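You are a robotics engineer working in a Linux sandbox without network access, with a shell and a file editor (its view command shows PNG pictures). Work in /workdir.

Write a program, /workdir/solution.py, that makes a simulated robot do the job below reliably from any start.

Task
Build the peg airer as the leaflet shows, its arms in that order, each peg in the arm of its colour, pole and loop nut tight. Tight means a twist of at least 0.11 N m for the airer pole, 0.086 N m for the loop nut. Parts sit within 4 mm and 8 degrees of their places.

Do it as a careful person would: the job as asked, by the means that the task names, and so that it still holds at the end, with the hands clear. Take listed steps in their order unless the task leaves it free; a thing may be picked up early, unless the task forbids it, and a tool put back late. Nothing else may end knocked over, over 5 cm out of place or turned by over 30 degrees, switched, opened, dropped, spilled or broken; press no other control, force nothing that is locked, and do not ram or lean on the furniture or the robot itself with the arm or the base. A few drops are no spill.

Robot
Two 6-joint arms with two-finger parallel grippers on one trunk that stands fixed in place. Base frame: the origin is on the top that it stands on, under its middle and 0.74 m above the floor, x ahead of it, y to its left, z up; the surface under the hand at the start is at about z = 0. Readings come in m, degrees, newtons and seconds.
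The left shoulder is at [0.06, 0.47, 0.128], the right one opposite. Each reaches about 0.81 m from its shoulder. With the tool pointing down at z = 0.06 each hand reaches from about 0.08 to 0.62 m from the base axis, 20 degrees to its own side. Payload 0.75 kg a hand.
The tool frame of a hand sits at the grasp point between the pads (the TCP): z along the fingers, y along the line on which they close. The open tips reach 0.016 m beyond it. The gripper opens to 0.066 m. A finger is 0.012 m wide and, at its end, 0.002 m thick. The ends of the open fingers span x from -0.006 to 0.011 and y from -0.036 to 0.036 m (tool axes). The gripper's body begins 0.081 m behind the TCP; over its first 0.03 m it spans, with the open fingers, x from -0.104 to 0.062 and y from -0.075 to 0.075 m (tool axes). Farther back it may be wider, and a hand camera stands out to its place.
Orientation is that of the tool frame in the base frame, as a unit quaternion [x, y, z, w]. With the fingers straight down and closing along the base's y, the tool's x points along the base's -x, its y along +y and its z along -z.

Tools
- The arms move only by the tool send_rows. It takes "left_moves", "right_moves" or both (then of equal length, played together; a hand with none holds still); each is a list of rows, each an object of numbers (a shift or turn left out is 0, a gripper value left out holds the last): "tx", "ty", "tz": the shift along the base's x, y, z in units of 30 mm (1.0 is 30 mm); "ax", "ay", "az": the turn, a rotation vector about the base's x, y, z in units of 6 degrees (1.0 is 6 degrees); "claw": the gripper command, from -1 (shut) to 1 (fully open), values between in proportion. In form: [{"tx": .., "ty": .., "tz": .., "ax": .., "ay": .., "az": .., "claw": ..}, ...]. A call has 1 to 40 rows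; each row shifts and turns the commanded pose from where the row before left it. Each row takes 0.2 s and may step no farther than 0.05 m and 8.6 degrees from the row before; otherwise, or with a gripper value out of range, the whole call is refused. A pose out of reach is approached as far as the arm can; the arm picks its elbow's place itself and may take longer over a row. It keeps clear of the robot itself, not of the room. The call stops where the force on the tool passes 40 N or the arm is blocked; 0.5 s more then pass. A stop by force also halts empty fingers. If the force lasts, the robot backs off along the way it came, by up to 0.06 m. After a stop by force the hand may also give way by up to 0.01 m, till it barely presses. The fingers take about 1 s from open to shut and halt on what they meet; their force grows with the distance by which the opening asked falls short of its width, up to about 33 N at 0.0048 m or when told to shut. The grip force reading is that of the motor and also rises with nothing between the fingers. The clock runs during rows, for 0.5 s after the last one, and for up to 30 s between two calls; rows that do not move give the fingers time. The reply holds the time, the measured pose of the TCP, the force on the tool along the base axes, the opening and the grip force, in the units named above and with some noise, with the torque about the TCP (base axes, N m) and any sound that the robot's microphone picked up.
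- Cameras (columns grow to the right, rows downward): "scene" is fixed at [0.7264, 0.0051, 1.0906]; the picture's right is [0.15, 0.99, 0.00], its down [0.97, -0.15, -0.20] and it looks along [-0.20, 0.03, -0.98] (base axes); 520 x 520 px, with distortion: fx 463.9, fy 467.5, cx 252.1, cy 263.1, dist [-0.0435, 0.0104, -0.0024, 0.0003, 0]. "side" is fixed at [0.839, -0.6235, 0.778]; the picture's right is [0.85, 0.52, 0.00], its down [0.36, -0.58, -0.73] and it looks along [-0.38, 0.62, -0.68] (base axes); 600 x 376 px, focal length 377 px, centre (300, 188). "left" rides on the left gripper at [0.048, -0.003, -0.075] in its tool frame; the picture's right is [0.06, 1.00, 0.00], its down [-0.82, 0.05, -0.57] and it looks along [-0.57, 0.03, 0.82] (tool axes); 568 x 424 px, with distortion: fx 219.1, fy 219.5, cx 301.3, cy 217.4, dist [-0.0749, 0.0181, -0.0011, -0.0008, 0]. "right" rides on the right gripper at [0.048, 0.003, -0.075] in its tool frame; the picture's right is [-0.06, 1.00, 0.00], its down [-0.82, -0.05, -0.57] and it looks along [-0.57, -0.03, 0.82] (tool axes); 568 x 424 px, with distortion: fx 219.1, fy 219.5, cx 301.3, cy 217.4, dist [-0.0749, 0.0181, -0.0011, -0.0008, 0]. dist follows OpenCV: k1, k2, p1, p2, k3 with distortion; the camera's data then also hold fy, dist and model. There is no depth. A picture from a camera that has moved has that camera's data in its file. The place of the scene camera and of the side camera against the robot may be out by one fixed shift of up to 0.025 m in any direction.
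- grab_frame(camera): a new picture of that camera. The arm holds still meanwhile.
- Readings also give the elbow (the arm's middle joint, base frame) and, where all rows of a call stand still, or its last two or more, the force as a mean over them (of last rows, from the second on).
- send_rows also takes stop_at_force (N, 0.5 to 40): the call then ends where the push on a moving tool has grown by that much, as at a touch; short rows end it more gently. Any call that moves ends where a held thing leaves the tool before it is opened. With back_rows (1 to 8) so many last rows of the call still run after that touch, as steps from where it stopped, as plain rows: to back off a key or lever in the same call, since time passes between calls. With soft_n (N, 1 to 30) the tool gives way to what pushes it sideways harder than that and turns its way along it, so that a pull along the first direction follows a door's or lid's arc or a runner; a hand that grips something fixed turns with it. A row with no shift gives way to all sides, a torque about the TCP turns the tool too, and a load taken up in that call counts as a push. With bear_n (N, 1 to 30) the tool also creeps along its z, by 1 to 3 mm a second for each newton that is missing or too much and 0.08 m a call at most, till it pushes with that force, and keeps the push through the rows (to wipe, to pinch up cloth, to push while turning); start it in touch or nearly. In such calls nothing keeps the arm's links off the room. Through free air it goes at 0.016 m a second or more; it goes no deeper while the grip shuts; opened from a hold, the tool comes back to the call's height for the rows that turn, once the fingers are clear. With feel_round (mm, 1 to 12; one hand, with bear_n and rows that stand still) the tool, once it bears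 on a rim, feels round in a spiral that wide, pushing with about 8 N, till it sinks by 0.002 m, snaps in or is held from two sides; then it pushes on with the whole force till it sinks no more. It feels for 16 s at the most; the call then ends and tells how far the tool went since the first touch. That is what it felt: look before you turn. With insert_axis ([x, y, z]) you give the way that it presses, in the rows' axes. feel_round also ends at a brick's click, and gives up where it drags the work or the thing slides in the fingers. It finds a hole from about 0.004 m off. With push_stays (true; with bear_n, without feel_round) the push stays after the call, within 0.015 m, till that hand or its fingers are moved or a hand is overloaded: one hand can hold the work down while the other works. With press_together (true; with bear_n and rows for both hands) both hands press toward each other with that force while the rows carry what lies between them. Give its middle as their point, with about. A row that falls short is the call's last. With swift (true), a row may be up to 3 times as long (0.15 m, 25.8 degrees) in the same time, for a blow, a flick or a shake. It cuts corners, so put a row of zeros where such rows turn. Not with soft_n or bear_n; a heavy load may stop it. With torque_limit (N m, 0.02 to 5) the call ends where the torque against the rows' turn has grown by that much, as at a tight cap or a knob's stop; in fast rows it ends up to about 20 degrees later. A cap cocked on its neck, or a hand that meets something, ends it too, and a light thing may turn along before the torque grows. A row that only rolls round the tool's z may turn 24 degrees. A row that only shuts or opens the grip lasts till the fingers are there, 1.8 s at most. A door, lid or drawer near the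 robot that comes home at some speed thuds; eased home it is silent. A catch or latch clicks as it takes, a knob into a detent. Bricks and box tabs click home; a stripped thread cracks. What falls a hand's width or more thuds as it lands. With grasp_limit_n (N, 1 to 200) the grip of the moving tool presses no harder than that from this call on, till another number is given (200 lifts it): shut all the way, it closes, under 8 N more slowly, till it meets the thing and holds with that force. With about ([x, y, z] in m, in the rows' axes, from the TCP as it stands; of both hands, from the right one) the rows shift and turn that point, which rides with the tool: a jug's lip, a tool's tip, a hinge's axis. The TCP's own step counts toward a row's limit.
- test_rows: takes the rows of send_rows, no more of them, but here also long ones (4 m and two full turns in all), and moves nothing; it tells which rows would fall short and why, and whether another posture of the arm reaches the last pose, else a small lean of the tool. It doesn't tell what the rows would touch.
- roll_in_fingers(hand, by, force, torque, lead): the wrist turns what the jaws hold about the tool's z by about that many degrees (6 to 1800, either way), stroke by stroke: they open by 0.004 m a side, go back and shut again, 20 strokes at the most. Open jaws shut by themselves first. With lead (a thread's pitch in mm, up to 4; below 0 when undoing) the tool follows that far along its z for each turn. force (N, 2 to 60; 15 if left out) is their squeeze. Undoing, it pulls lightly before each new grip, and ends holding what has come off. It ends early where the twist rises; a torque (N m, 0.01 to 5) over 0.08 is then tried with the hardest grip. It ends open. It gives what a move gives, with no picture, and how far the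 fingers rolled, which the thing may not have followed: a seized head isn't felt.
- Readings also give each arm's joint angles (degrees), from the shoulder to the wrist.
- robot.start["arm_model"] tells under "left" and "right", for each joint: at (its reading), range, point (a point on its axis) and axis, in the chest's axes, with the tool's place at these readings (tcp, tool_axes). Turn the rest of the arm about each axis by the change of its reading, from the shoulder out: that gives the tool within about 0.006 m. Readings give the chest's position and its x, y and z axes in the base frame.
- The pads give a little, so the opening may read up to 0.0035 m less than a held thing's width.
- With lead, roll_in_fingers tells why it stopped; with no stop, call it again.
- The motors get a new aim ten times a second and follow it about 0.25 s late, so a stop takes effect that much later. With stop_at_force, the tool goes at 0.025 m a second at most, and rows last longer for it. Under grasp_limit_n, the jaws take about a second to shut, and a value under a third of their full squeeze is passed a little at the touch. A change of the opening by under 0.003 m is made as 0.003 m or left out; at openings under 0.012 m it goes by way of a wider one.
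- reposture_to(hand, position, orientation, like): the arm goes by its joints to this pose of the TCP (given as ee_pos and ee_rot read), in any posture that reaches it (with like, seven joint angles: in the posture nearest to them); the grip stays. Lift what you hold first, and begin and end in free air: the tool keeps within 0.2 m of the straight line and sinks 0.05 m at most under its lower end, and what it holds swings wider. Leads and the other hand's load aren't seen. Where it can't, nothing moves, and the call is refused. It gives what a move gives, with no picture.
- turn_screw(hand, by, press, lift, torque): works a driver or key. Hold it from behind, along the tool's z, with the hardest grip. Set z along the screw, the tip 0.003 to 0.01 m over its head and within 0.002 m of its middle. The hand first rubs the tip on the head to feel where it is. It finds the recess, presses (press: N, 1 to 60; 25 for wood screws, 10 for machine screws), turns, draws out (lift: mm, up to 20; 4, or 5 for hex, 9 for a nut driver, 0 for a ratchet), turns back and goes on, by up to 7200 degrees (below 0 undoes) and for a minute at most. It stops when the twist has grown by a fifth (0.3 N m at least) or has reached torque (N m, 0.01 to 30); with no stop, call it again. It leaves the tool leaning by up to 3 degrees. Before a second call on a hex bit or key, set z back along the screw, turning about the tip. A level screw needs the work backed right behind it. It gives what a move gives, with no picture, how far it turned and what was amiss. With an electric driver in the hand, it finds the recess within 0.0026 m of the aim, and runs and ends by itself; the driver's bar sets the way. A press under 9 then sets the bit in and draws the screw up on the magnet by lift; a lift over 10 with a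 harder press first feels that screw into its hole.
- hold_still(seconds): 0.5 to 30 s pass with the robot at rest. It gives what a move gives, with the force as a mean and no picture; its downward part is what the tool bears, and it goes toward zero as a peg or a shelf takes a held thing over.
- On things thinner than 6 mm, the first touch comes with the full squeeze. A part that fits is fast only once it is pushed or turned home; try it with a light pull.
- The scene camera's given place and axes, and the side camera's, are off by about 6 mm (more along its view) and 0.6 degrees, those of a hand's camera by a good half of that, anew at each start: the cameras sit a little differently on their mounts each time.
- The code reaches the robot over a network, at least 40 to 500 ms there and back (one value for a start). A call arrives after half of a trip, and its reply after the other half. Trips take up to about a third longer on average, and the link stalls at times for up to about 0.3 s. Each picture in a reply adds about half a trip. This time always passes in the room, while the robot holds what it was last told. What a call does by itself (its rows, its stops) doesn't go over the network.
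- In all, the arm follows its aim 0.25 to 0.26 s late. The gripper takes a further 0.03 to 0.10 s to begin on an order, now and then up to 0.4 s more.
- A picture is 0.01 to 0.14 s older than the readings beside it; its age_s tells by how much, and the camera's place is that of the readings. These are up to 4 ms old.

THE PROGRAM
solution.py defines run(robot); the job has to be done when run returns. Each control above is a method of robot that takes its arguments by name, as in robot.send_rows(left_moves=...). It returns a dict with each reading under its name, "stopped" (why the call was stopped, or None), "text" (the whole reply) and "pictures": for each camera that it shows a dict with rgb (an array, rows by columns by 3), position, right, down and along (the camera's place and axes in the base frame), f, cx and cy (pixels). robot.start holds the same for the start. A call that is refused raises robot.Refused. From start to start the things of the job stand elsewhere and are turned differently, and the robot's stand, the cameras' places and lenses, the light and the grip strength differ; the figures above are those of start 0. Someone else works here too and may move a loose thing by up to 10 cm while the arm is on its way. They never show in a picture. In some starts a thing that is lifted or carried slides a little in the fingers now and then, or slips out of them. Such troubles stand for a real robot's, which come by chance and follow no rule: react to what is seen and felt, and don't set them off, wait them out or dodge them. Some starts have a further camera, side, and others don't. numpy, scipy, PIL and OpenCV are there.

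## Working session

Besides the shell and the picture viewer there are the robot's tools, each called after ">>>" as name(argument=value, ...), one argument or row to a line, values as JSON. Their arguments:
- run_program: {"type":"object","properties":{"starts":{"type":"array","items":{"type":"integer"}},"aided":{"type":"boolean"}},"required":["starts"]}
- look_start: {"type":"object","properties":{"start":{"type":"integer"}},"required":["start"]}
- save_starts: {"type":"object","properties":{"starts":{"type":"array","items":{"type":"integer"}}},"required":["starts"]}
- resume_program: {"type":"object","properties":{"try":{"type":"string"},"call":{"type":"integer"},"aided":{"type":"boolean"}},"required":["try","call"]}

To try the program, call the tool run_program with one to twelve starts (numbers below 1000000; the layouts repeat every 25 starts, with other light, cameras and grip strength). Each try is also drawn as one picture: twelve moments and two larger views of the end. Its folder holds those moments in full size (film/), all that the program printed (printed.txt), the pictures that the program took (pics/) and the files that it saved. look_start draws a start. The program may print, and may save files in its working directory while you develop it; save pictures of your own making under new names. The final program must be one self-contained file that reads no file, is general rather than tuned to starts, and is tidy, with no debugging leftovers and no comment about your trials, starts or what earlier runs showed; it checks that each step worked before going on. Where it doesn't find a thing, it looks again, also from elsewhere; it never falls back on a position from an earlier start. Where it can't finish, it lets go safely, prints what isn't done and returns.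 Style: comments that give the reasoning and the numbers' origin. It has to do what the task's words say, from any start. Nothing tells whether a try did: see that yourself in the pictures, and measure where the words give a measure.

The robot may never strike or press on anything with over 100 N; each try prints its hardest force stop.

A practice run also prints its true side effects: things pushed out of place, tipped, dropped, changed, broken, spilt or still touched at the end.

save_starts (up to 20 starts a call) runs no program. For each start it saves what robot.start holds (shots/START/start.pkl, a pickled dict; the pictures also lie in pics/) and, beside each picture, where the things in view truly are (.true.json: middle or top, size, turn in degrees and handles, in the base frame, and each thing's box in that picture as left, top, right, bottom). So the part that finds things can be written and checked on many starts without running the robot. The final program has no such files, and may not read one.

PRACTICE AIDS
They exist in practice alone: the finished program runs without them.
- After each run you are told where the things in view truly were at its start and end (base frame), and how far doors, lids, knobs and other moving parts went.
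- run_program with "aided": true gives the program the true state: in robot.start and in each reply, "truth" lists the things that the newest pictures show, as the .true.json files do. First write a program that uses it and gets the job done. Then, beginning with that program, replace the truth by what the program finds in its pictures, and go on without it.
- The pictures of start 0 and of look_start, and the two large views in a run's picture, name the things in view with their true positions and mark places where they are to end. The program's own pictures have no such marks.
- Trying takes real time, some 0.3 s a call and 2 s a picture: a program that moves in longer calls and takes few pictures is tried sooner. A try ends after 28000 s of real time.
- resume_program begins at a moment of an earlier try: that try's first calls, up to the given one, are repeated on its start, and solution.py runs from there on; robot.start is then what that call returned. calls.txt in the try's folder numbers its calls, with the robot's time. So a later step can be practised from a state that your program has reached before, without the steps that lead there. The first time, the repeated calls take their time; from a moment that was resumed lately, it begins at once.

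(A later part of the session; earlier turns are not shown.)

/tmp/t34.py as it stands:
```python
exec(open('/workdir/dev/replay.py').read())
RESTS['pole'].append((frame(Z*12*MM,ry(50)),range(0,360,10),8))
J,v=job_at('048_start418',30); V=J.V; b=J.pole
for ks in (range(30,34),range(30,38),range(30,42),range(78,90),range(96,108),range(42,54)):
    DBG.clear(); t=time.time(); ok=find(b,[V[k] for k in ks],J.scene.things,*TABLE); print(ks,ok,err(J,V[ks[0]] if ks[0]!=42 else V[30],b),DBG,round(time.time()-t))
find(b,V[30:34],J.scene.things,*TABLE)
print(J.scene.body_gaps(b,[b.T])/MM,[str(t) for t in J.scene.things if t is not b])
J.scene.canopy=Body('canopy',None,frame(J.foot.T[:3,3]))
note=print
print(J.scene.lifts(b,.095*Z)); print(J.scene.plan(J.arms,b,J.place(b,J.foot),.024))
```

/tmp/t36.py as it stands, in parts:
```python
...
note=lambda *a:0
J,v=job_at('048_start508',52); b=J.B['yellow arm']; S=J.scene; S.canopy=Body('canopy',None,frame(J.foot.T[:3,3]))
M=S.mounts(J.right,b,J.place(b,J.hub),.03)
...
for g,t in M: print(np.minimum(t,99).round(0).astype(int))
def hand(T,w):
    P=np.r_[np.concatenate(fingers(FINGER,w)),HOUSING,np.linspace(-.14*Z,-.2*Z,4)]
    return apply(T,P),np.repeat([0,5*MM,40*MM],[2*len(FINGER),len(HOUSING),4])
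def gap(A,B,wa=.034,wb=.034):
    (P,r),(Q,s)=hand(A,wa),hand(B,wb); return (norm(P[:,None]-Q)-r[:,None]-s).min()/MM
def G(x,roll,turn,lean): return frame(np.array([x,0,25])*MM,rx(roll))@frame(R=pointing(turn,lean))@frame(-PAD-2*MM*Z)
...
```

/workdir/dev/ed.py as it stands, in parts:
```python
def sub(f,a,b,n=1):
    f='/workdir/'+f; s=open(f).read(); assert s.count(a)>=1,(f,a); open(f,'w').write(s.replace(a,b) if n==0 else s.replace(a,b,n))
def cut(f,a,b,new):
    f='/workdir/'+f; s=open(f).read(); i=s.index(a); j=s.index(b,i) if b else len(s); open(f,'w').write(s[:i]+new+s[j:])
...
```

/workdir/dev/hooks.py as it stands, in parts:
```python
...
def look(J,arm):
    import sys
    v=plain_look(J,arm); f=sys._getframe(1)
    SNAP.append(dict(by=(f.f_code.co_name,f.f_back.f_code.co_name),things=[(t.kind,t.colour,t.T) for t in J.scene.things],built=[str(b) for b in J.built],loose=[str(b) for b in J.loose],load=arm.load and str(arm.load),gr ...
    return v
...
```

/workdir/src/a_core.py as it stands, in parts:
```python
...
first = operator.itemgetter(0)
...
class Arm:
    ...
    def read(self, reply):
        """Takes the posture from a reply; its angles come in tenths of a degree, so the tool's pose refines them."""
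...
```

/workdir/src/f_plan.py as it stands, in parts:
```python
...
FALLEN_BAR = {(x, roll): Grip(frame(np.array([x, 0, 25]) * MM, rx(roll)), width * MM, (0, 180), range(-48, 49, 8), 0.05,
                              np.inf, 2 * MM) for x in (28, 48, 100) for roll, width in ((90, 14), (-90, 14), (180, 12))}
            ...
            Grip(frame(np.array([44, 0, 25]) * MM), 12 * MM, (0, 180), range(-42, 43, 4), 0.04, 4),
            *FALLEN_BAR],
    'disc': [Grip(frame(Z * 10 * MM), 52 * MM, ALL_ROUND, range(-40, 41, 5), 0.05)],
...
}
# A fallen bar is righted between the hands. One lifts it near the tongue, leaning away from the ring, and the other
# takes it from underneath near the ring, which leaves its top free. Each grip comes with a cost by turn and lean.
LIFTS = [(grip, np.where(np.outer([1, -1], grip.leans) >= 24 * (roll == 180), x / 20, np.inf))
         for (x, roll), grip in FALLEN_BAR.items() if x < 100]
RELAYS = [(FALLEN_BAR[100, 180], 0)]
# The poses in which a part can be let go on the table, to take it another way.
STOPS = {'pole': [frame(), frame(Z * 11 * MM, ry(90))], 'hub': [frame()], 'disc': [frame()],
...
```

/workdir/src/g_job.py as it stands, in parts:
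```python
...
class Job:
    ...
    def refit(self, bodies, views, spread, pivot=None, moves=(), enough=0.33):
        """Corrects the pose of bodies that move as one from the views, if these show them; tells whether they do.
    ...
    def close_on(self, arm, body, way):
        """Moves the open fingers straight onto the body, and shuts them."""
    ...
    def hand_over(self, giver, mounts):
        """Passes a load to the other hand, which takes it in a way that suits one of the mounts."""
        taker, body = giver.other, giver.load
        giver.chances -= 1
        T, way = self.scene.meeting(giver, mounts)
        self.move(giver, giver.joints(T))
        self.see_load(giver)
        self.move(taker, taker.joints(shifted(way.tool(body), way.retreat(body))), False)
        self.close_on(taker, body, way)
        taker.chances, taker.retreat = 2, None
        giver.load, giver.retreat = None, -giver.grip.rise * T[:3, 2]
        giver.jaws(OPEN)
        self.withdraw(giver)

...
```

```bash
cd /workdir && sed -i 's/\*FALLEN_BAR\]/*FALLEN_BAR.values()]/' src/f_plan.py && time python3 dev/drydrop.py arm 234 24 2>&1 | cut -c1-330
```

```text
0 121 blue arm r2 at [ 343. -417.] h0.004 d0.29 t8 OK ['direct  6.28 0 (0.008, False) inf False', 'meet right 4.21 [49. 10. 77. 20. 43. -5.] -32 100.0', 'meet left 2.59 [-44.  20.  54. -25.  60.  12.] -18 13.0']
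1 111 green arm r3 at [ 554. -377.] h0.024 d0.50 t9 OK ['direct  3.74 -16 (0.008, False) inf False', 'meet right 1.06 [37. 17. 64. 39. 51. 38.] 16 100.0', 'meet left 2.74 [-37.  14.  83. -84.  49. -80.] -22 13.0']
2 120 yellow arm r4 at [ 334. -170.] h0 d0.41 t25 OK ['direct  6.02 24 (0.008, False) inf True', 'meet right 2.61 [ 47.   7.  77.   7.  49. -51.] -48 100.0', 'meet left 2.71 [-42.  20.  57. -37.  62.  49.] -26 13.0']
3 120 red arm r2 at [ 569. -336.] h0.024 d0.53 t7 OK ['direct  8.43 0 (0.004, False) inf False', 'meet right 2.16 [ 38.  24.  53.  38.  76. 123.] 40 100.0', 'meet left 2.6 [-34.  23.  69. -78.  68. -61.] -26 13.0']
4 117 pink arm r3 at [ 471. -251.] h0.024 d0.47 t8 OK ['direct  2.78 0 (0.008, False) inf False', 'meet right 1.36 [36. 27. 50. 47. 62. 20.] -16 100.0', 'meet left 3.04 [-36.  21.  66. -70.  60.  62.] -26 13.0']
5 116 pink arm r4 at [ 472. -240.] h0.024 d0.47 t7 OK ['direct  3.49 -40 (0.008, False) inf False', 'meet right 1.33 [ 51.  17.  52.  -4.  73. 125.] -16 100.0', 'meet left 2.86 [-50.  13.  69. -11.  40.  21.] -22 13.0']
6 110 green arm r2 at [ 551. -246.] h0.024 d0.54 t8 OK ['direct  3.65 24 (0.008, False) inf False', 'meet right 0.96 [49.  7. 78. 16. 50. 17.] -8 100.0', 'meet left 2.72 [-41.  15.  69. -45.  44.   8.] -22 13.0']
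7 123 blue arm r3 at [ 365. -244.] h0.004 d0.38 t8 OK ['direct  3.25 0 (0.008, False) inf False', 'meet right 2.19 [ 67.  19.  65. -65.  64. -70.] -24 100.0', 'meet left 2.65 [-50.  18.  57. -10.  55.  11.] -22 13.0']
8 117 yellow arm r4 at [ 412. -379.] h0.024 d0.36 t6 OK ['direct  2.43 -24 (0.008, False) inf False', 'meet right 2.28 [46.  8. 76.  5. 40. 83.] 40 100.0', 'meet left 2.76 [ -39.   16.   68.  -51.   55. -112.] -26 13.0']
9 109 pink arm r2 at [ 489. -219.] h0.024 d0.50 t8 OK ['direct  4.14 0 (0.008, False) inf False', 'meet right 1.36 [  63.   10.   81.  -30.   46. -121.] -16 100.0', 'meet left 3.45 [-37.  24.  57. -61.  67.  56.] -30 13.0']
10 119 pink arm r3 at [ 515. -158.] h0.004 d0.55 t7 OK ['direct  5.1 0 (0.008, False) inf False', 'meet right 2.18 [ 67.  18.  65. -64.  64. -70.] -24 100.0', 'meet left 6.56 [-40.  15.  71. -55.  53.  79.] -34 44.0']
11 102 red arm r4 at [ 567. -377.] h0.004 d0.52 t67 FAIL the red arm cannot be picked up ['via green arm [ 320. -131.    1.] 0.99 6.05 -22 0.01 0 False', 'via pink arm [ 440. -145.    1.] 0.99 5.88 -26 0.01 0 False']
12 114 yellow arm r2 at [ 463. -239.] h0.024 d0.46 t8 OK ['direct  8.06 0 (0.005, True) inf True', 'meet right 1.36 [  62.   10.   81.  -28.   42. -120.] -16 100.0', 'meet left 2.88 [-48.  12.  69. -20.  40.  16.] -26 13.0']
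13 122 pink arm r3 at [ 457. -312.] h0.024 d0.43 t7 OK ['direct  4.17 0 (0.008, False) inf False', 'meet right 2.2 [ 67.  18.  66. -64.  63. -65.] -24 100.0', 'meet left 2.84 [-46.  17.  60. -22.  53.  13.] -22 13.0']
14 102 pink arm r4 at [ 330. -298.] h0.024 d0.32 t6 OK ['direct  3.7 -24 (0.008, False) inf False', 'meet right 2.6 [ 49.   9.  74.   4.  46. 136.] -48 100.0', 'meet left 2.75 [-40.  20.  56. -41.  63.  59.] -22 13.0']
15 123 blue arm r2 at [ 366. -279.] h0.024 d0.36 t7 OK ['direct  2.35 0 (0.008, False) inf False', 'meet right 1.9 [48.  8. 83. 23. 43. -8.] -24 100.0', 'meet left 2.65 [-50.  18.  57. -10.  55.  11.] -22 13.0']
16 113 green arm r3 at [ 559. -287.] h0.004 d0.53 t14 OK ['via pink arm [ 280. -191.    1.] 0.99 5.83 -22 0.01 0 False', 'direct  9.01 0 (0.008, False) inf True', 'meet right 2.17 [ 65.  18.  65. -60.  63. -70.] -24 100.0', 'meet left 2.7 [-50.  17.  58.  -9.  53.  11.] -22 13.0']
17 118 pink arm r4 at [ 427. -364.] h0.024 d0.38 t6 OK ['direct  2.83 -24 (0.008, False) inf False', 'meet right 2.27 [48.  8. 77. -1. 38. 87.] 40 100.0', 'meet left 2.77 [ -37.   17.   66.  -56.   56. -112.] -18 13.0']
18 122 yellow arm r2 at [ 383. -266.] h0.004 d0.38 t7 OK ['direct  7.6 0 (0.005, True) inf False', 'meet right 1.35 [  63.   10.   81.  -28.   42. -115.] -16 100.0', 'meet left 2.65 [-46.  12.  72. -28.  39.  19.] -22 13.0']
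19 114 green arm r3 at [ 498. -194.] h0.024 d0.52 t8 OK ['direct  2.42 0 (0.008, False) inf False', 'meet right 1.35 [37. 26. 51. 45. 59. 18.] -16 100.0', 'meet left 2.89 [-48.  12.  69. -20.  40.  16.] -26 13.0']
20 122 yellow arm r4 at [ 398. -364.] h0.024 d0.35 t4 FAIL the blue arm cannot be moved out of the way []
21 106 blue arm r2 at [ 438. -300.] h0.004 d0.41 t7 OK ['direct  5.1 0 (0.008, False) inf False', 'meet right 1.9 [47.  8. 83. 27. 41. -9.] -24 100.0', 'meet left 2.82 [-36.  21.  66. -66.  61.  67.] -26 13.0']
22 119 yellow arm r3 at [ 430. -288.] h0.024 d0.41 t8 OK ['direct  2.72 8 (0.008, False) inf False', 'meet right 1.49 [ 65.  16.  64. -53.  61. -78.] -16 100.0', 'meet left 6.67 [-39.  17.  69. -56.  55.  78.] -34 44.0']
23 0 blue arm r4 at [ 320. -379.] h0 d0.28 t25 OK ['direct  5.11 24 (0.008, False) inf True', 'meet right 2.6 [ 47.   7.  78.   9.  47. -51.] -48 100.0', 'meet left 2.71 [-40.  19.  57. -41.  64.  57.] -22 13.0']
real	2m29.020s
user	4m27.080s
sys	0m4.612s
```

```bash
cd /workdir && python3 - <<'E'
exec(open('/workdir/dev/ed.py').read())
cut(F,"# A fallen bar is righted between the hands.","# The poses in which a part can be let go","""# A fallen bar is righted between the hands. One lifts it near an end, leaning away from the middle, and the other takes
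# it from underneath, which leaves its top free for the first. Each grip comes with a cost by turn and lean.
LIFTS = [(grip, np.where(np.outer([1, -1], grip.leans) * np.sign(70 - x) >= 24 * (roll == 180), x / 20, np.inf))
         for (x, roll), grip in FALLEN_BAR.items()]
RELAYS = [(FALLEN_BAR[100, 180], 0), (FALLEN_BAR[48, 180], 5)]
""")
sub(G,"""        self.close_on(taker, body, way)
        taker.chances""","""        self.refit([body], [self.look(taker)], (3, 3, 3, 1.5, 1.5, 1.5), body.T @ way.grip.pose)
        self.close_on(taker, body, way)
        taker.chances""")
E
(python3 dev/drydrop.py arm 4 1 11; python3 dev/drydrop.py arm 4 1 20;  python3 dev/drydrop.py arm 234 16 24) 2>&1 | cut -c1-300; cat dev/hooks.py; cat dev/mk.sh
```

```text
11 102 red arm r4 at [ 567. -377.] h0.004 d0.52 t25 OK ['via green arm [ 320. -131.    1.] 0.99 6.05 -22 0.01 0 False', 'direct  11.45 24 (0.008, False) inf True', 'meet right 6.69 [ 51.  12.  68.   2.  49. -42.] -48 48.0', 'meet left 5.27 [-40.  20.  53. -40.  66.  58.] -18 13.0']
20 122 yellow arm r4 at [ 398. -364.] h0.024 d0.35 t4 FAIL the blue arm cannot be moved out of the way []
24 108 yellow arm r2 at [ 424. -189.] h0.004 d0.46 t8 FAIL the yellow arm cannot be handed over ['direct  7.95 -8 (0.008, False) inf False', 'meet right 5.75 [40. 15. 74. 49. 45. 53.] 48 48.0']
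25 112 red arm r3 at [ 473. -126.] h0.004 d0.54 t8 OK ['direct  4.1 0 (0.008, False) inf False', 'meet right 4.45 [ 62.  13.  73. -46.  48. -50.] -32 100.0', 'meet left 2.46 [-39.  15.  70. -55.  52.  75.] -22 13.0']
26 121 green arm r4 at [ 436. -245.] h0.024 d0.44 t7 OK ['direct  6.68 24 (0.008, False) inf False', 'meet right 6.69 [ 53.  12.  69.  -4.  48. -41.] -48 48.0', 'meet left 5.17 [-40.  21.  52. -41.  67.  56.] -18 13.0']
27 0 blue arm r2 at [ 369. -363.] h0.004 d0.33 t9 OK ['direct  5.07 0 (0.008, False) inf False', 'meet right 1.35 [  61.    9.   81.  -22.   43. -123.] -16 100.0', 'meet left 2.81 [-48.  12.  70. -16.  41.  16.] -22 13.0']
28 116 pink arm r3 at [ 396. -207.] h0.024 d0.43 t9 OK ['direct  2.39 0 (0.008, False) inf False', 'meet right 1.36 [38. 27. 51. 41. 59. 20.] -16 100.0', 'meet left 2.86 [-50.  13.  69. -11.  40.  21.] -22 13.0']
29 123 red arm r4 at [ 605. -336.] h0.024 d0.56 t6 OK ['direct  7.43 24 (0.008, False) inf False', 'meet right 6.69 [ 52.  13.  68.  -1.  51. -43.] -48 48.0', 'meet left 5.28 [-41.  20.  53. -38.  66.  54.] -18 13.0']
30 101 yellow arm r2 at [ 442. -260.] h0.024 d0.44 t8 OK ['direct  2.4 0 (0.008, False) inf False', 'meet right 1.35 [  62.   10.   80.  -27.   42. -117.] -16 100.0', 'meet left 3.73 [-38.  24.  57. -56.  64.  57.] -34 13.0']
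31 113 pink arm r3 at [ 416. -230.] h0.004 d0.43 t8 OK ['direct  5.1 0 (0.008, False) inf False', 'meet right 2.17 [ 65.  18.  65. -60.  63. -70.] -24 100.0', 'meet left 2.88 [-50.  17.  58.  -9.  53.  11.] -22 13.0']
32 121 red arm r4 at [ 492. -442.] h0.004 d0.43 t14 OK ['direct  10.47 -24 (0.008, False) inf True', 'meet right 5.85 [ 53.  12.  71.  -3.  47. 139.] -48 48.0', 'meet left 4.98 [-40.  21.  52. -41.  67.  56.] -18 13.0']
33 121 green arm r2 at [ 468. -204.] h0 d0.49 t9 OK ['direct  4.31 0 (0.008, False) inf False', 'meet right 1.36 [  64.   10.   81.  -32.   41. -117.] -16 100.0', 'meet left 2.6 [-46.  13.  71. -26.  40.  19.] -18 13.0']
34 25 red arm r3 at [ 587. -303.] h0.024 d0.55 t9 OK ['direct  3.76 0 (0.008, False) inf False', 'meet right 2.17 [ 65.  18.  66. -58.  64. -73.] -24 100.0', 'meet left 2.59 [-49.  17.  59. -11.  56.  12.] -22 13.0']
35 101 yellow arm r4 at [ 457. -162.] h0 d0.50 t33 OK ['direct  6.11 24 (0.008, False) inf True', 'meet right 2.59 [ 48.   8.  77.   4.  46. -44.] -48 100.0', 'meet left 3.96 [-45.  21.  53. -25.  63.  57.] -30 13.0']
36 108 red arm r2 at [ 556. -348.] h0.024 d0.51 t8 OK ['direct  3.41 0 (0.008, False) inf False', 'meet right 1.9 [48.  9. 82. 24. 42. -5.] -24 100.0', 'meet left 3.48 [-41.  15.  71. -52.  50.  76.] -34 13.0']
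37 103 blue arm r3 at [ 333. -189.] h0 d0.39 t8 OK ['direct  5.82 0 (0.008, False) inf False', 'meet right 2.18 [ 66.  18.  65. -62.  63. -67.] -24 100.0', 'meet left 2.84 [-35.  25.  55. -62.  68.  54.] -26 13.0']
38 105 green arm r4 at [ 544. -355.] h0.024 d0.50 t7 FAIL the green arm cannot be handed over ['direct  6.57 24 (0.008, False) inf False', 'meet right 6.69 [ 52.  13.  69.  -1.  50. -38.] -48 48.0']
39 124 green arm r2 at [ 518. -284.] h0.024 d0.49 t9 OK ['direct  5.18 0 (0.008, False) inf False', 'meet right 4.21 [47. 11. 76. 25. 47. -9.] -32 100.0', 'meet left 2.77 [-41.  15.  71. -52.  49.  71.] -26 13.0']

import pickle, traceback, time
np.set_printoptions(precision=4, suppress=True, linewidth=400)
DBG=[]; LOG=[]; REC=[]; ST={'clock':0,'truth':{},'G':np.eye(4),'pic':0}
def note(*a):
    s=' '.join(' '.join(str(np.round(x,1 if isinstance(x,np.ndarray) and abs(x).max()>1 else 2) if isinstance(x,(np.ndarray,float)) else x).split()) for x in a)
    LOG.append(f"{ST['clock']:.0f} c{len(REC)} p{ST['pic']} {s}")
TR=[]
def trace(*a): TR.append(np.round(np.r_[a]/MM,1).tolist())
def traced():
    s=f"{len(TR)} {[t[2] for t in TR[::2]]} {TR[-1:]}"; TR.clear(); return s
def note_fit(bodies,support,fits,pivot,poses,before):
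    P = frame(before[0][:3, 3]) if pivot is None else pivot
    note('  refit', 'airer' if len(bodies) > 2 else bodies[0], float(support), [round(f[0]) for f in fits] if len(fits) > 1 else '', fits[0][2] - 5, untwist(inv(P) @ poses[0] @ inv(before[0]) @ P) / np.repeat([MM, DEG], 3))
MID={'arm':(.068,0,.016),'peg':(0,0,.038),'foot':(0,0,.016),'hub':(0,0,.0185),'disc':(0,0,.006),'nut':(0,0,.025),'pole':(0,0,.076),'parts tray':(0,0,.037),'arm tray':(0,0,.012)}
def true_of(b): return next((t for n,t in ST['truth'].items() if n.endswith(b.kind) and (b.colour not in COLOURS or b.colour in n)),None)
def spy(tag,b):
    if tag=='survey':
        B=[t for t in b.scene.things if t.kind in MID and 'tray' not in t.kind and true_of(t)]
        if B:
            P=np.array([apply(t.T,MID[t.kind]) for t in B])[:,:2]; Q=np.array([true_of(t)['centre'] for t in B])[:,:2]
            ok=norm(P-Q-np.median(P-Q,0))<.02; note('survey wrong',[(str(t),(t.T[:3,3]/MM).round().tolist(),round(t.T[2,2],2),true_of(t)['centre']) for t,o in zip(B,ok) if not o]); P,Q=P[ok],Q[ok]
            p,q=P.mean(0),Q.mean(0); R=rz(np.angle(np.sum(((Q-q)@[1,1j])*np.conj((P-p)@[1,1j])))/DEG); ST['G']=frame(np.r_[q,0]-R@np.r_[p,0],R)
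        return
    t=true_of(b)
    if t and t['pic']==ST['pic']: LOG[-1]+=f" | err {((apply(ST['G']@b.T,MID[b.kind])-t['centre'])/MM).round(1).tolist()} tilt {np.arccos(min(b.T[2,2],1))/DEG:.0f}/{t['tilt']}"
def peek(J,pair):
    if 'truth' in J.robot.start:
        out=[]
        for n,p in zip(('right','left'),pair):
            J.robot.grab_frame(camera=n); SNAP.append(dict(SNAP[-1],by=('peek','')))
            out+=[(t['centre'][2],t['tilt']) if t and t['pic']==ST['pic'] else None for t in (true_of(p),true_of(J.bars[J.pegs.index(p)]))]
        note('    true',*out,true_of(J.foot)['tilt'])
IMG=[]; SNAP=[]
def jpg(rgb): return cv2.imencode('.jpg',np.ascontiguousarray(rgb[:,:,::-1]),[cv2.IMWRITE_JPEG_QUALITY,96,cv2.IMWRITE_JPEG_SAMPLING_FACTOR,cv2.IMWRITE_JPEG_SAMPLING_FACTOR_444])[1]
plain_look=Job.look
def look(J,arm):
    import sys
    v=plain_look(J,arm); f=sys._getframe(1)
    SNAP.append(dict(by=(f.f_code.co_name,f.f_back.f_code.co_name),things=[(t.kind,t.colour,t.T) for t in J.scene.things],built=[str(b) for b in J.built],loose=[str(b) for b in J.loose],load=arm.load and str(arm.load),gripped=arm.gripped,places={str(b):T for b,T in J.places.items()},cal=[a.cal for a in J.arms],G=ST['G']))
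    return v
Job.look=look
class Recorder:
    def __init__(s,robot): s.r=robot; s.start=robot.start; s.Refused=robot.Refused; s.first=s.strip(robot.start)
    def strip(s,r): return {**r,'pictures':{c:{k:v for k,v in p.items() if k!='rgb'} for c,p in r.get('pictures',{}).items()}}
    def __getattr__(s,n):
        def f(**k):
            t0=time.time(); slip=n=='send_rows' and ST.get('slip') and len(list(k.values())[0])>6
            if slip:
                (key,rows),=k.items(); m=int(RNG.integers(1,min(len(rows),13))); ST['slip']=False; note('INJECT slip',m)
                k={key:rows[:m-1]+[dict(rows[m-1],claw=ST['open']),rows[m],{'tx':0.},{'tx':0.},{'claw':-1.}]}
            if n=='send_rows' and ST.get('lift') and len(list(k.values())[0])>6:
                (key,rows),=k.items(); ST['lift']=False; slip=True; note('INJECT lift')
                k={key:[dict(rows[0],claw=-.15),*rows[1:4],{'tx':0.},{'claw':-1.},*rows[4:6]]}
            r=getattr(s.r,n)(**k)
            if slip: r['stopped']='injected'
            r=r; r['wall']=(t0,time.time(),time.process_time()); REC.append((n,k,s.strip(r))); ST['clock']=r.get('clock',ST['clock'])
            if n=='grab_frame':
                ST['pic']+=1; IMG.append(jpg(r['pictures'][k['camera']]['rgb']))
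                for t in r.get('truth',()): ST['truth'][t['name']]=dict(t,pic=ST['pic'])
            for key in r:
                if 'sound' in key or 'heard' in key: note('SOUND',r[key])
            if ST['clock']>LIMIT: raise RuntimeError('time limit')
            return r
        return f
LIMIT=2400; DROPS={}; MODES={}; RNG=np.random.default_rng()
plain_carry=Job.carry
def carry(J,arm,goal,rise):
    todo=DROPS.get(arm.load.kind)
    if todo and todo.pop(0):
        if max(abs(J.arms[arm is J.left].q-PARK)[:3])>25: J.move(J.arms[arm is J.left],PARK,False)
        ST['slip']=True; ST['open']=float(min(1,2*(arm.width+.008)/OPEN-1))
    return plain_carry(J,arm,goal,rise)
Job.carry=carry
plain_withdraw=Job.withdraw
def withdraw(J,arm):
    if arm.load and DROPS.pop('lift '+arm.load.kind,0): ST['lift']=True
    return plain_withdraw(J,arm)
Job.withdraw=withdraw
def scatter(J):
    DROPS.update(pole=[1],hub=[1],disc=[1],nut=[1],arm=[1]*5,peg=[1]*5); J.stand_airer(frame(J.scene.canopy.T[:3,3],rz(265))); foot=J.foot.T
    for b in [J.pole,J.hub,J.nut,J.disc,*J.pegs[:2],*J.bars[:4]]:
        arm=J.right if b.kind=='arm' else J.left; goal=foot@J.places[J.bars[0] if b.kind=='arm' else b]; rise=SEATS[b.kind].clear+HOVER
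        try:
            plan=cheapest(J.scene.picks(arm,b,GRIPS[b.kind][0]),J.scene.mounts(arm,b,goal,rise)[0][1])
            if plan[0]<np.inf and J.take(arm,b,plan[1]): J.withdraw(arm); J.carry(arm,goal,rise); arm.load=None; arm.jaws(OPEN)
        except Trouble as t: note('TROUBLE',t); J.back_off(arm)
    note('SCATTERED')
    for arm in J.arms[::-1]:
        for q in SURVEY*[-arm.sign,1,1,-arm.sign,1,-arm.sign]:
            try: J.move(arm,q); J.look(arm)
            except Trouble: pass
    raise RuntimeError('scattered')
plain_run=run
def run(robot):
    rec=Recorder(robot); feet=[tuple(t['centre'][:2]) for t in robot.start.get('truth',()) if t['name']=='airer foot']
    mode=MODES.get(feet[0] if feet else None,MODES.get('else'))
    if mode=='scatter': Job.clear_spot=scatter
    elif mode: DROPS.update(mode)
    try: plain_run(rec)
    except Exception: note(traceback.format_exc()); print(traceback.format_exc()[-300:])
    open('log.txt','w').write('\n'.join(LOG)+'\n'); pickle.dump((rec.first,REC),open('rec.pkl','wb'))
    IMG[:0]=[jpg(robot.start['pictures'][n]['rgb']) for n in ('left','right')]; pickle.dump(SNAP,open('snap.pkl','wb'))
    for i in range(0,len(IMG),120): pickle.dump(IMG[i:i+120],open(f'img{i//120}.pkl','wb'))
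    print([l.split(' ',3)[3] for l in LOG if 'TROUBLE' in l][:4])
#!/bin/sh
cd /workdir; cat src/*.py dev/hooks.py > solution.py; [ -n "$1" ] && echo "LIMIT=$1" >> solution.py; [ -n "$2" ] && echo "MODES=$2" >> solution.py; python3 -c "import solution"
```

```bash
cd /workdir && python3 - <<'E'
s=open('/tmp/t36.py').read()
exec(s[:s.index("J,v=job_at")]+s[s.index("def hand("):s.index("L=range")])
for x in (48,56,60,64,72,100):
    print(x,[[round(max(gap(G(m,0,0,l),G(x,180,t,k),.032,.066) for t in (0,180) for k in range(-48,49,16))) for l in (-22,-30,-34,-38,-42)] for m in (13,44)],
      [round(max(gap(G(100,r,t0,l),G(x,180,t,k),.066,.032) for t in (0,180) for k in range(-48,49,16))) for r,t0,l in ((90,0,0),(90,180,0),(180,0,-24),(180,180,24))])
E
```

```text
48 [[16, 14, 12, 9, 8], [12, 12, 12, 11, 11]] [42, 13, 41, 18]
56 [[22, 17, 15, 12, 10], [11, 11, 11, 11, 10]] [36, 12, 34, 13]
60 [[24, 20, 17, 14, 11], [10, 10, 10, 10, 9]] [32, 9, 30, 10]
64 [[27, 21, 19, 16, 13], [11, 10, 9, 9, 9]] [31, 8, 27, 7]
72 [[33, 26, 23, 20, 16], [13, 10, 9, 8, 8]] [24, 8, 20, 3]
100 [[48, 38, 32, 27, 21], [31, 25, 22, 18, 15]] [1, 1, -6, -6]
```

```bash
cd /workdir && python3 - <<'E'
exec(open('/workdir/dev/ed.py').read())
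cut(F,"# A fallen bar is righted between the hands.","# The poses in which a part can be let go","""# A fallen bar is righted between the hands. One lifts it near the tongue, leaning away from the ring, and the other
# takes it from underneath near the ring, which leaves its top free. Each grip comes with a cost by turn and lean.
LIFTS = [(grip, np.where(np.outer([1, -1], grip.leans) >= 24 * (roll == 180), x / 20, np.inf))
         for (x, roll), grip in FALLEN_BAR.items() if x < 100]
RELAYS = [(FALLEN_BAR[100, 180], 0)]
""")
E
sed -i '/RESTS\[.pole.\].append/d' /tmp/t34.py; python3 /tmp/t34.py 2>&1 | cut -c1-260; sh dev/mk.sh 3200; grep -n "left the fingers" runs/048_start508/log.txt runs/*523/log.txt runs/048_start418/log.txt| head
```

```text
range(30, 34) True ([0.3, -0.1, 1.9], 44, 44) [(0.47, 0.18), (0.44, 0.21), (0.44, 0.17), (0.5, 0.55), (0.49, 0.49), (0.49, 0.46), (0.56, 0.97), (0.48, 0.45), (0.45, 0.97), (0.57, 0.97), (0.54, 0.47), (0.53, 0.42)] 9
range(30, 38) True ([-0.1, 0.1, 0.5], 44, 44) [(0.42, 0.14), (0.41, 0.2), (0.4, 0.17), (0.49, 0.59), (0.47, 0.61), (0.47, 0.53), (0.54, 0.99), (0.44, 0.39), (0.41, 0.47), (0.52, 0.99), (0.5, 0.36), (0.44, 0.31)] 12
range(30, 42) True ([-0.1, 0.1, 0.5], 44, 44) [(0.41, 0.16), (0.41, 0.14), (0.39, 0.18), (0.49, 0.55), (0.49, 0.5), (0.47, 0.56), (0.53, 0.99), (0.45, 0.42), (0.43, 0.39), (0.51, 0.99), (0.48, 0.37), (0.43, 0.31)] 12
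range(78, 90) True ([0.1, 0.1, 0.7], 44, 44) [(0.41, 0.17), (0.4, 0.15), (0.39, 0.18), (0.48, 0.57), (0.47, 0.56), (0.45, 0.55), (0.54, 0.97), (0.44, 0.49), (0.43, 0.3), (0.52, 0.97), (0.47, 0.36), (0.43, 0.3)] 11
range(96, 108) True ([-0.1, -0.8, 0.2], 43, 44) [(0.41, 0.33), (0.39, 0.23), (0.39, 0.16), (0.48, 0.52), (0.48, 0.57), (0.47, 0.52), (0.54, 0.99), (0.44, 0.63), (0.43, 0.48), (0.49, 0.99), (0.44, 0.99), (0.42, 0.24)] 13
range(42, 54) False ([-14.1, -11.8, 1.2], 43, 44) [(0.4, 0.23), (0.36, 0.28), (0.36, 0.24), (0.54, 0.48), (0.52, 0.55), (0.49, 0.66), (0.49, 0.44), (0.46, 0.42), (0.45, 0.5), (0.43, 0.26), (0.42, 0.36), (0.41, 0.28)] 13
[[ 6.272  40.     40.     40.     40.     40.     40.     40.     40.     -0.6972 40.     40.     40.     40.     40.     40.     40.     40.    ]] ['paper leaflet', 'slate foot', 'grey arm tray', 'red arm', 'yellow arm', 'green arm', 'blue arm', 'pink arm', '
True
  direct white pole 4.761910946072235 -10 (0.008, False) 0 False
(<__main__.Arm object at 0x7f86ef321160>, Way(cost=np.float64(3.670988916346313), turn=np.int64(16), lean=np.int64(11), spare=0.008, slanted=False, grip=Grip(pose=array([[1.   , 0.   , 0.   , 0.   ],
       [0.   , 1.   , 0.   , 0.   ],
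       [0.   , 0.   , 1.   , 0.079],
       [0.   , 0.   , 0.   , 1.   ]]), width=0.022, turns=range(0, 360, 12), leans=range(-120, 121, 10), rise=0.095, drawback=0, short=0)), None)
runs/048_start508/log.txt:93:428 c268 p47 TROUBLE the yellow arm left the fingers
runs/048_start523/log.txt:63:414 c213 p38 TROUBLE the white hub left the fingers
runs/048_start523/log.txt:114:676 c347 p54 TROUBLE the yellow arm left the fingers
runs/048_start418/log.txt:25:207 c100 p29 TROUBLE the white pole left the fingers
```

```bash
cd /workdir && sh dev/mk.sh 1300 "{'else':{'arm':[1,0,0,1,0,1,0,1]}}"
```

```text
(no output)
```

>>> run_program(
  starts=[508,418,109,117],
  aided=true,
)

```text
start 508: the program ran to its end; ended at 1300 s after 693 calls; force stops 0; side effects: airer loop is still touched; picture: runs/049_start508/film.png
truly, at the start (base frame, m): airer foot middle [0.483, 0.073, 0.016], turned 101.0 degrees; airer hub middle [0.525, 0.312, 0.023], turned 96.0 degrees; red airer arm middle [0.578, -0.297, 0.022], turned 83.0 degrees; red swivel peg middle [0.316, 0.436, 0.038], turned -58.0 degrees; yellow airer arm middle [0.444, -0.28, 0.022], turned 83.0 degrees; yellow swivel peg middle [0.388, 0.277, 0.038], turned 142.0 degrees; green airer arm middle [0.533, -0.292, 0.022], turned 83.0 degrees; green swivel peg middle [0.336, 0.366, 0.038], turned 108.0 degrees; blue airer arm middle [0.399, -0.274, 0.022], turned 83.0 degrees; blue swivel peg middle [0.625, 0.383, 0.013], turned -77.0 degrees; pink airer arm middle [0.489, -0.286, 0.022], turned 83.0 degrees; pink swivel peg middle [0.516, 0.245, 0.038], turned 14.0 degrees; clamp disc middle [0.607, 0.32, 0.01], turned 96.0 degrees; airer pole middle [0.51, 0.441, 0.08], turned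 96.0 degrees; loop nut middle [0.596, 0.44, 0.029], turned 96.0 degrees; airer leaflet middle [0.216, 0.083, 0.133], turned 95.0 degrees
truly, at the end (base frame, m): airer foot middle [0.43, 0.095, 0.016], turned 105.0 degrees; airer hub middle [0.431, 0.095, 0.129], turned -151.0 degrees; red airer arm middle [0.512, 0.057, 0.13], turned -25.0 degrees; red swivel peg middle [0.316, 0.436, 0.038], turned -58.0 degrees; yellow airer arm middle [0.492, 0.161, 0.13], turned 47.0 degrees; yellow swivel peg middle [0.388, 0.277, 0.038], turned 142.0 degrees; green airer arm middle [0.387, 0.174, 0.13], turned 119.0 degrees; green swivel peg middle [0.336, 0.366, 0.038], turned 108.0 degrees; blue airer arm middle [0.342, 0.079, 0.13], turned -169.0 degrees; blue swivel peg middle [0.624, 0.384, 0.013], turned -77.0 degrees; pink airer arm middle [0.419, 0.006, 0.13], turned -97.0 degrees; pink swivel peg middle [0.516, 0.245, 0.038], turned 14.0 degrees; clamp disc middle [0.43, 0.095, 0.155], turned -69.0 degrees; airer pole middle [0.43, 0.095, 0.096], turned 129.0 degrees; loop nut middle [0.431, 0.095, 0.191], turned -7.0 degrees; airer leaflet middle [0.216, 0.083, 0.133], turned 95.0 degrees
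The white pole is screwed down with 0.29 N m.
*{self.name + '_moves': rows[i:i + 40]}))
              ~~~~~~~~~~~~~~~~~~~~^^^^^^^^^^^^^^^^^^^^^^^^^^^^^^^^^^^^^^^^^^
  File "solution.py", line 2397, in f
    if ST['clock']>LIMIT: raise RuntimeError('time limit')
                          ^^^^^^^^^^^^^^^^^^^^^^^^^^^^^^^^
RuntimeError: time limit

['TROUBLE the red arm left the fingers', 'TROUBLE the green arm left the fingers', 'TROUBLE the blue arm left the fingers', 'TROUBLE the pink arm left the fingers']

start 418: the program ran to its end; ended at 1313 s after 662 calls; force stops 0; side effects: airer arm4 is still touched; picture: runs/049_start418/film.png
truly, at the start (base frame, m): airer foot middle [0.445, 0.028, 0.016], turned 104.0 degrees; airer hub middle [0.512, 0.248, 0.023], turned 94.0 degrees; red airer arm middle [0.583, -0.302, 0.022], turned 103.0 degrees; red swivel peg middle [0.327, 0.371, 0.038], turned -64.0 degrees; yellow airer arm middle [0.451, -0.332, 0.022], turned 103.0 degrees; yellow swivel peg middle [0.372, 0.238, 0.038], turned -116.0 degrees; green airer arm middle [0.539, -0.312, 0.022], turned 103.0 degrees; green swivel peg middle [0.658, 0.401, 0.038], turned 170.0 degrees; blue airer arm middle [0.407, -0.343, 0.022], turned 103.0 degrees; blue swivel peg middle [0.537, 0.482, 0.038], turned -116.0 degrees; pink airer arm middle [0.495, -0.322, 0.022], turned 103.0 degrees; pink swivel peg middle [0.628, 0.447, 0.038], turned 51.0 degrees; clamp disc middle [0.594, 0.254, 0.01], turned 94.0 degrees; airer pole middle [0.5, 0.378, 0.08], turned 94.0 degrees; loop nut middle [0.586, 0.374, 0.029], turned 94.0 degrees; airer leaflet middle [0.161, -0.027, 0.133], turned 91.0 degrees
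truly, at the end (base frame, m): airer foot middle [0.373, 0.04, 0.016], turned 103.0 degrees; airer hub middle [0.373, 0.04, 0.129], turned 145.0 degrees; red airer arm middle [0.459, 0.014, 0.13], turned -17.0 degrees; red swivel peg middle [0.327, 0.371, 0.038], turned -64.0 degrees; yellow airer arm middle [0.425, 0.114, 0.129], turned 55.0 degrees; yellow swivel peg middle [0.372, 0.238, 0.038], turned -116.0 degrees; green airer arm middle [0.319, 0.112, 0.129], turned 127.0 degrees; green swivel peg middle [0.658, 0.401, 0.038], turned 170.0 degrees; blue airer arm middle [0.288, 0.011, 0.131], turned -161.0 degrees; blue swivel peg middle [0.537, 0.482, 0.038], turned -116.0 degrees; pink airer arm middle [0.427, -0.017, 0.306], turned -176.0 degrees; pink swivel peg middle [0.628, 0.447, 0.038], turned 51.0 degrees; clamp disc middle [0.593, 0.254, 0.01], turned 94.0 degrees; airer pole middle [0.373, 0.04, 0.096], turned -4.0 degrees; loop nut middle [0.585, 0.374, 0.029], turned 94.0 degrees; airer arm tray middle [0.505, -0.321, 0.012], turned 103.0 degrees
The white pole is screwed down with 0.34 N m.
Stopped, because there is no safe place for the pink arm.
*{self.name + '_moves': rows[i:i + 40]}))
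              ~~~~~~~~~~~~~~~~~~~~^^^^^^^^^^^^^^^^^^^^^^^^^^^^^^^^^^^^^^^^^^
  File "solution.py", line 2397, in f
    if ST['clock']>LIMIT: raise RuntimeError('time limit')
                          ^^^^^^^^^^^^^^^^^^^^^^^^^^^^^^^^
RuntimeError: time limit

['TROUBLE the white pole slid down to a thinner part', 'TROUBLE the red arm left the fingers', 'TROUBLE the green arm left the fingers', 'TROUBLE the blue arm left the fingers']

start 109: the program ran to its end; ended at 1303 s after 637 calls; force stops 0; side effects: none; picture: runs/049_start109/film.png
truly, at the start (base frame, m): airer foot middle [0.445, 0.025, 0.016], turned 120.0 degrees; airer hub middle [0.52, 0.258, 0.023], turned 95.0 degrees; red airer arm middle [0.59, -0.293, 0.022], turned 89.0 degrees; red swivel peg middle [0.487, 0.179, 0.038], turned 48.0 degrees; yellow airer arm middle [0.455, -0.29, 0.022], turned 89.0 degrees; yellow swivel peg middle [0.356, 0.245, 0.038], turned 168.0 degrees; green airer arm middle [0.545, -0.292, 0.022], turned 89.0 degrees; green swivel peg middle [0.451, 0.126, 0.01], turned -45.0 degrees; blue airer arm middle [0.41, -0.289, 0.022], turned 89.0 degrees; blue swivel peg middle [0.657, 0.139, 0.038], turned -165.0 degrees; pink airer arm middle [0.5, -0.291, 0.022], turned 89.0 degrees; pink swivel peg middle [0.349, 0.305, 0.038], turned -88.0 degrees; clamp disc middle [0.602, 0.265, 0.01], turned 95.0 degrees; airer pole middle [0.506, 0.387, 0.08], turned 95.0 degrees; loop nut middle [0.591, 0.385, 0.029], turned 95.0 degrees; airer leaflet middle [0.194, -0.039, 0.133], turned 88.0 degrees
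truly, at the end (base frame, m): airer foot middle [0.413, 0.08, 0.016], turned 111.0 degrees; airer hub middle [0.412, 0.08, 0.129], turned 135.0 degrees; red airer arm middle [0.493, 0.039, 0.13], turned -27.0 degrees; red swivel peg middle [0.417, 0.397, 0.048], turned 77.0 degrees; yellow airer arm middle [0.476, 0.144, 0.129], turned 45.0 degrees; yellow swivel peg middle [0.356, 0.245, 0.038], turned 168.0 degrees; green airer arm middle [0.371, 0.16, 0.13], turned 117.0 degrees; green swivel peg middle [0.312, 0.395, 0.01], turned 180.0 degrees; blue airer arm middle [0.324, 0.065, 0.131], turned -171.0 degrees; blue swivel peg middle [0.657, 0.139, 0.038], turned -165.0 degrees; pink airer arm middle [0.499, -0.291, 0.03], turned 91.0 degrees; pink swivel peg middle [0.349, 0.305, 0.038], turned -88.0 degrees; clamp disc middle [0.601, 0.266, 0.01], turned 95.0 degrees; airer pole middle [0.413, 0.08, 0.096], turned 111.0 degrees; loop nut middle [0.591, 0.386, 0.029], turned 95.0 degrees; airer arm tray middle [0.512, -0.295, 0.012], turned 89.0 degrees
The white pole is screwed down with 0.32 N m.
*{self.name + '_moves': rows[i:i + 40]}))
              ~~~~~~~~~~~~~~~~~~~~^^^^^^^^^^^^^^^^^^^^^^^^^^^^^^^^^^^^^^^^^^
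  File "solution.py", line 2397, in f
    if ST['clock']>LIMIT: raise RuntimeError('time limit')
                          ^^^^^^^^^^^^^^^^^^^^^^^^^^^^^^^^
RuntimeError: time limit

['TROUBLE the red arm left the fingers', 'TROUBLE the red arm cannot be handed over', 'TROUBLE the red arm cannot be handed over', 'TROUBLE the yellow arm left the fingers']

start 117: the program ran to its end; ended at 1301 s after 720 calls; force stops 0; side effects: airer loop is still touched; picture: runs/049_start117/film.png
truly, at the start (base frame, m): airer foot middle [0.463, 0.016, 0.016], turned 93.0 degrees; airer hub middle [0.52, 0.302, 0.023], turned 90.0 degrees; red airer arm middle [0.57, -0.291, 0.022], turned 82.0 degrees; red swivel peg middle [0.662, 0.412, 0.017], turned 115.0 degrees; yellow airer arm middle [0.437, -0.272, 0.022], turned 82.0 degrees; yellow swivel peg middle [0.349, 0.218, 0.038], turned -176.0 degrees; green airer arm middle [0.526, -0.284, 0.022], turned 82.0 degrees; green swivel peg middle [0.663, 0.365, 0.017], turned 120.0 degrees; blue airer arm middle [0.392, -0.265, 0.022], turned 82.0 degrees; blue swivel peg middle [0.415, 0.499, 0.038], turned -16.0 degrees; pink airer arm middle [0.481, -0.278, 0.022], turned 82.0 degrees; pink swivel peg middle [0.42, 0.234, 0.038], turned -25.0 degrees; clamp disc middle [0.602, 0.302, 0.01], turned 90.0 degrees; airer pole middle [0.518, 0.432, 0.08], turned 90.0 degrees; loop nut middle [0.602, 0.422, 0.029], turned 90.0 degrees; airer leaflet middle [0.182, 0.089, 0.133], turned 96.0 degrees
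truly, at the end (base frame, m): airer foot middle [0.397, 0.065, 0.016], turned 98.0 degrees; airer hub middle [0.397, 0.065, 0.129], turned -76.0 degrees; red airer arm middle [0.48, 0.032, 0.13], turned -22.0 degrees; red swivel peg middle [0.662, 0.411, 0.017], turned 115.0 degrees; yellow airer arm middle [0.454, 0.134, 0.13], turned 50.0 degrees; yellow swivel peg middle [0.429, 0.4, 0.048], turned -162.0 degrees; green airer arm middle [0.348, 0.141, 0.13], turned 122.0 degrees; green swivel peg middle [0.663, 0.364, 0.017], turned 121.0 degrees; blue airer arm middle [0.309, 0.043, 0.13], turned -166.0 degrees; blue swivel peg middle [0.415, 0.499, 0.038], turned -16.0 degrees; pink airer arm middle [0.391, -0.025, 0.13], turned -94.0 degrees; pink swivel peg middle [0.431, 0.272, 0.048], turned -130.0 degrees; clamp disc middle [0.396, 0.065, 0.155], turned 19.0 degrees; airer pole middle [0.397, 0.065, 0.096], turned 95.0 degrees; loop nut middle [0.396, 0.065, 0.191], turned 39.0 degrees; airer leaflet middle [0.182, 0.089, 0.133], turned 96.0 degrees
The white pole is screwed down with 0.27 N m.
*{self.name + '_moves': rows[i:i + 40]}))
              ~~~~~~~~~~~~~~~~~~~~^^^^^^^^^^^^^^^^^^^^^^^^^^^^^^^^^^^^^^^^^^
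  File "solution.py", line 2397, in f
    if ST['clock']>LIMIT: raise RuntimeError('time limit')
                          ^^^^^^^^^^^^^^^^^^^^^^^^^^^^^^^^
RuntimeError: time limit

['TROUBLE the red arm left the fingers', 'TROUBLE the yellow arm left the fingers', 'TROUBLE the green arm left the fingers', 'TROUBLE the blue arm left the fingers']
```

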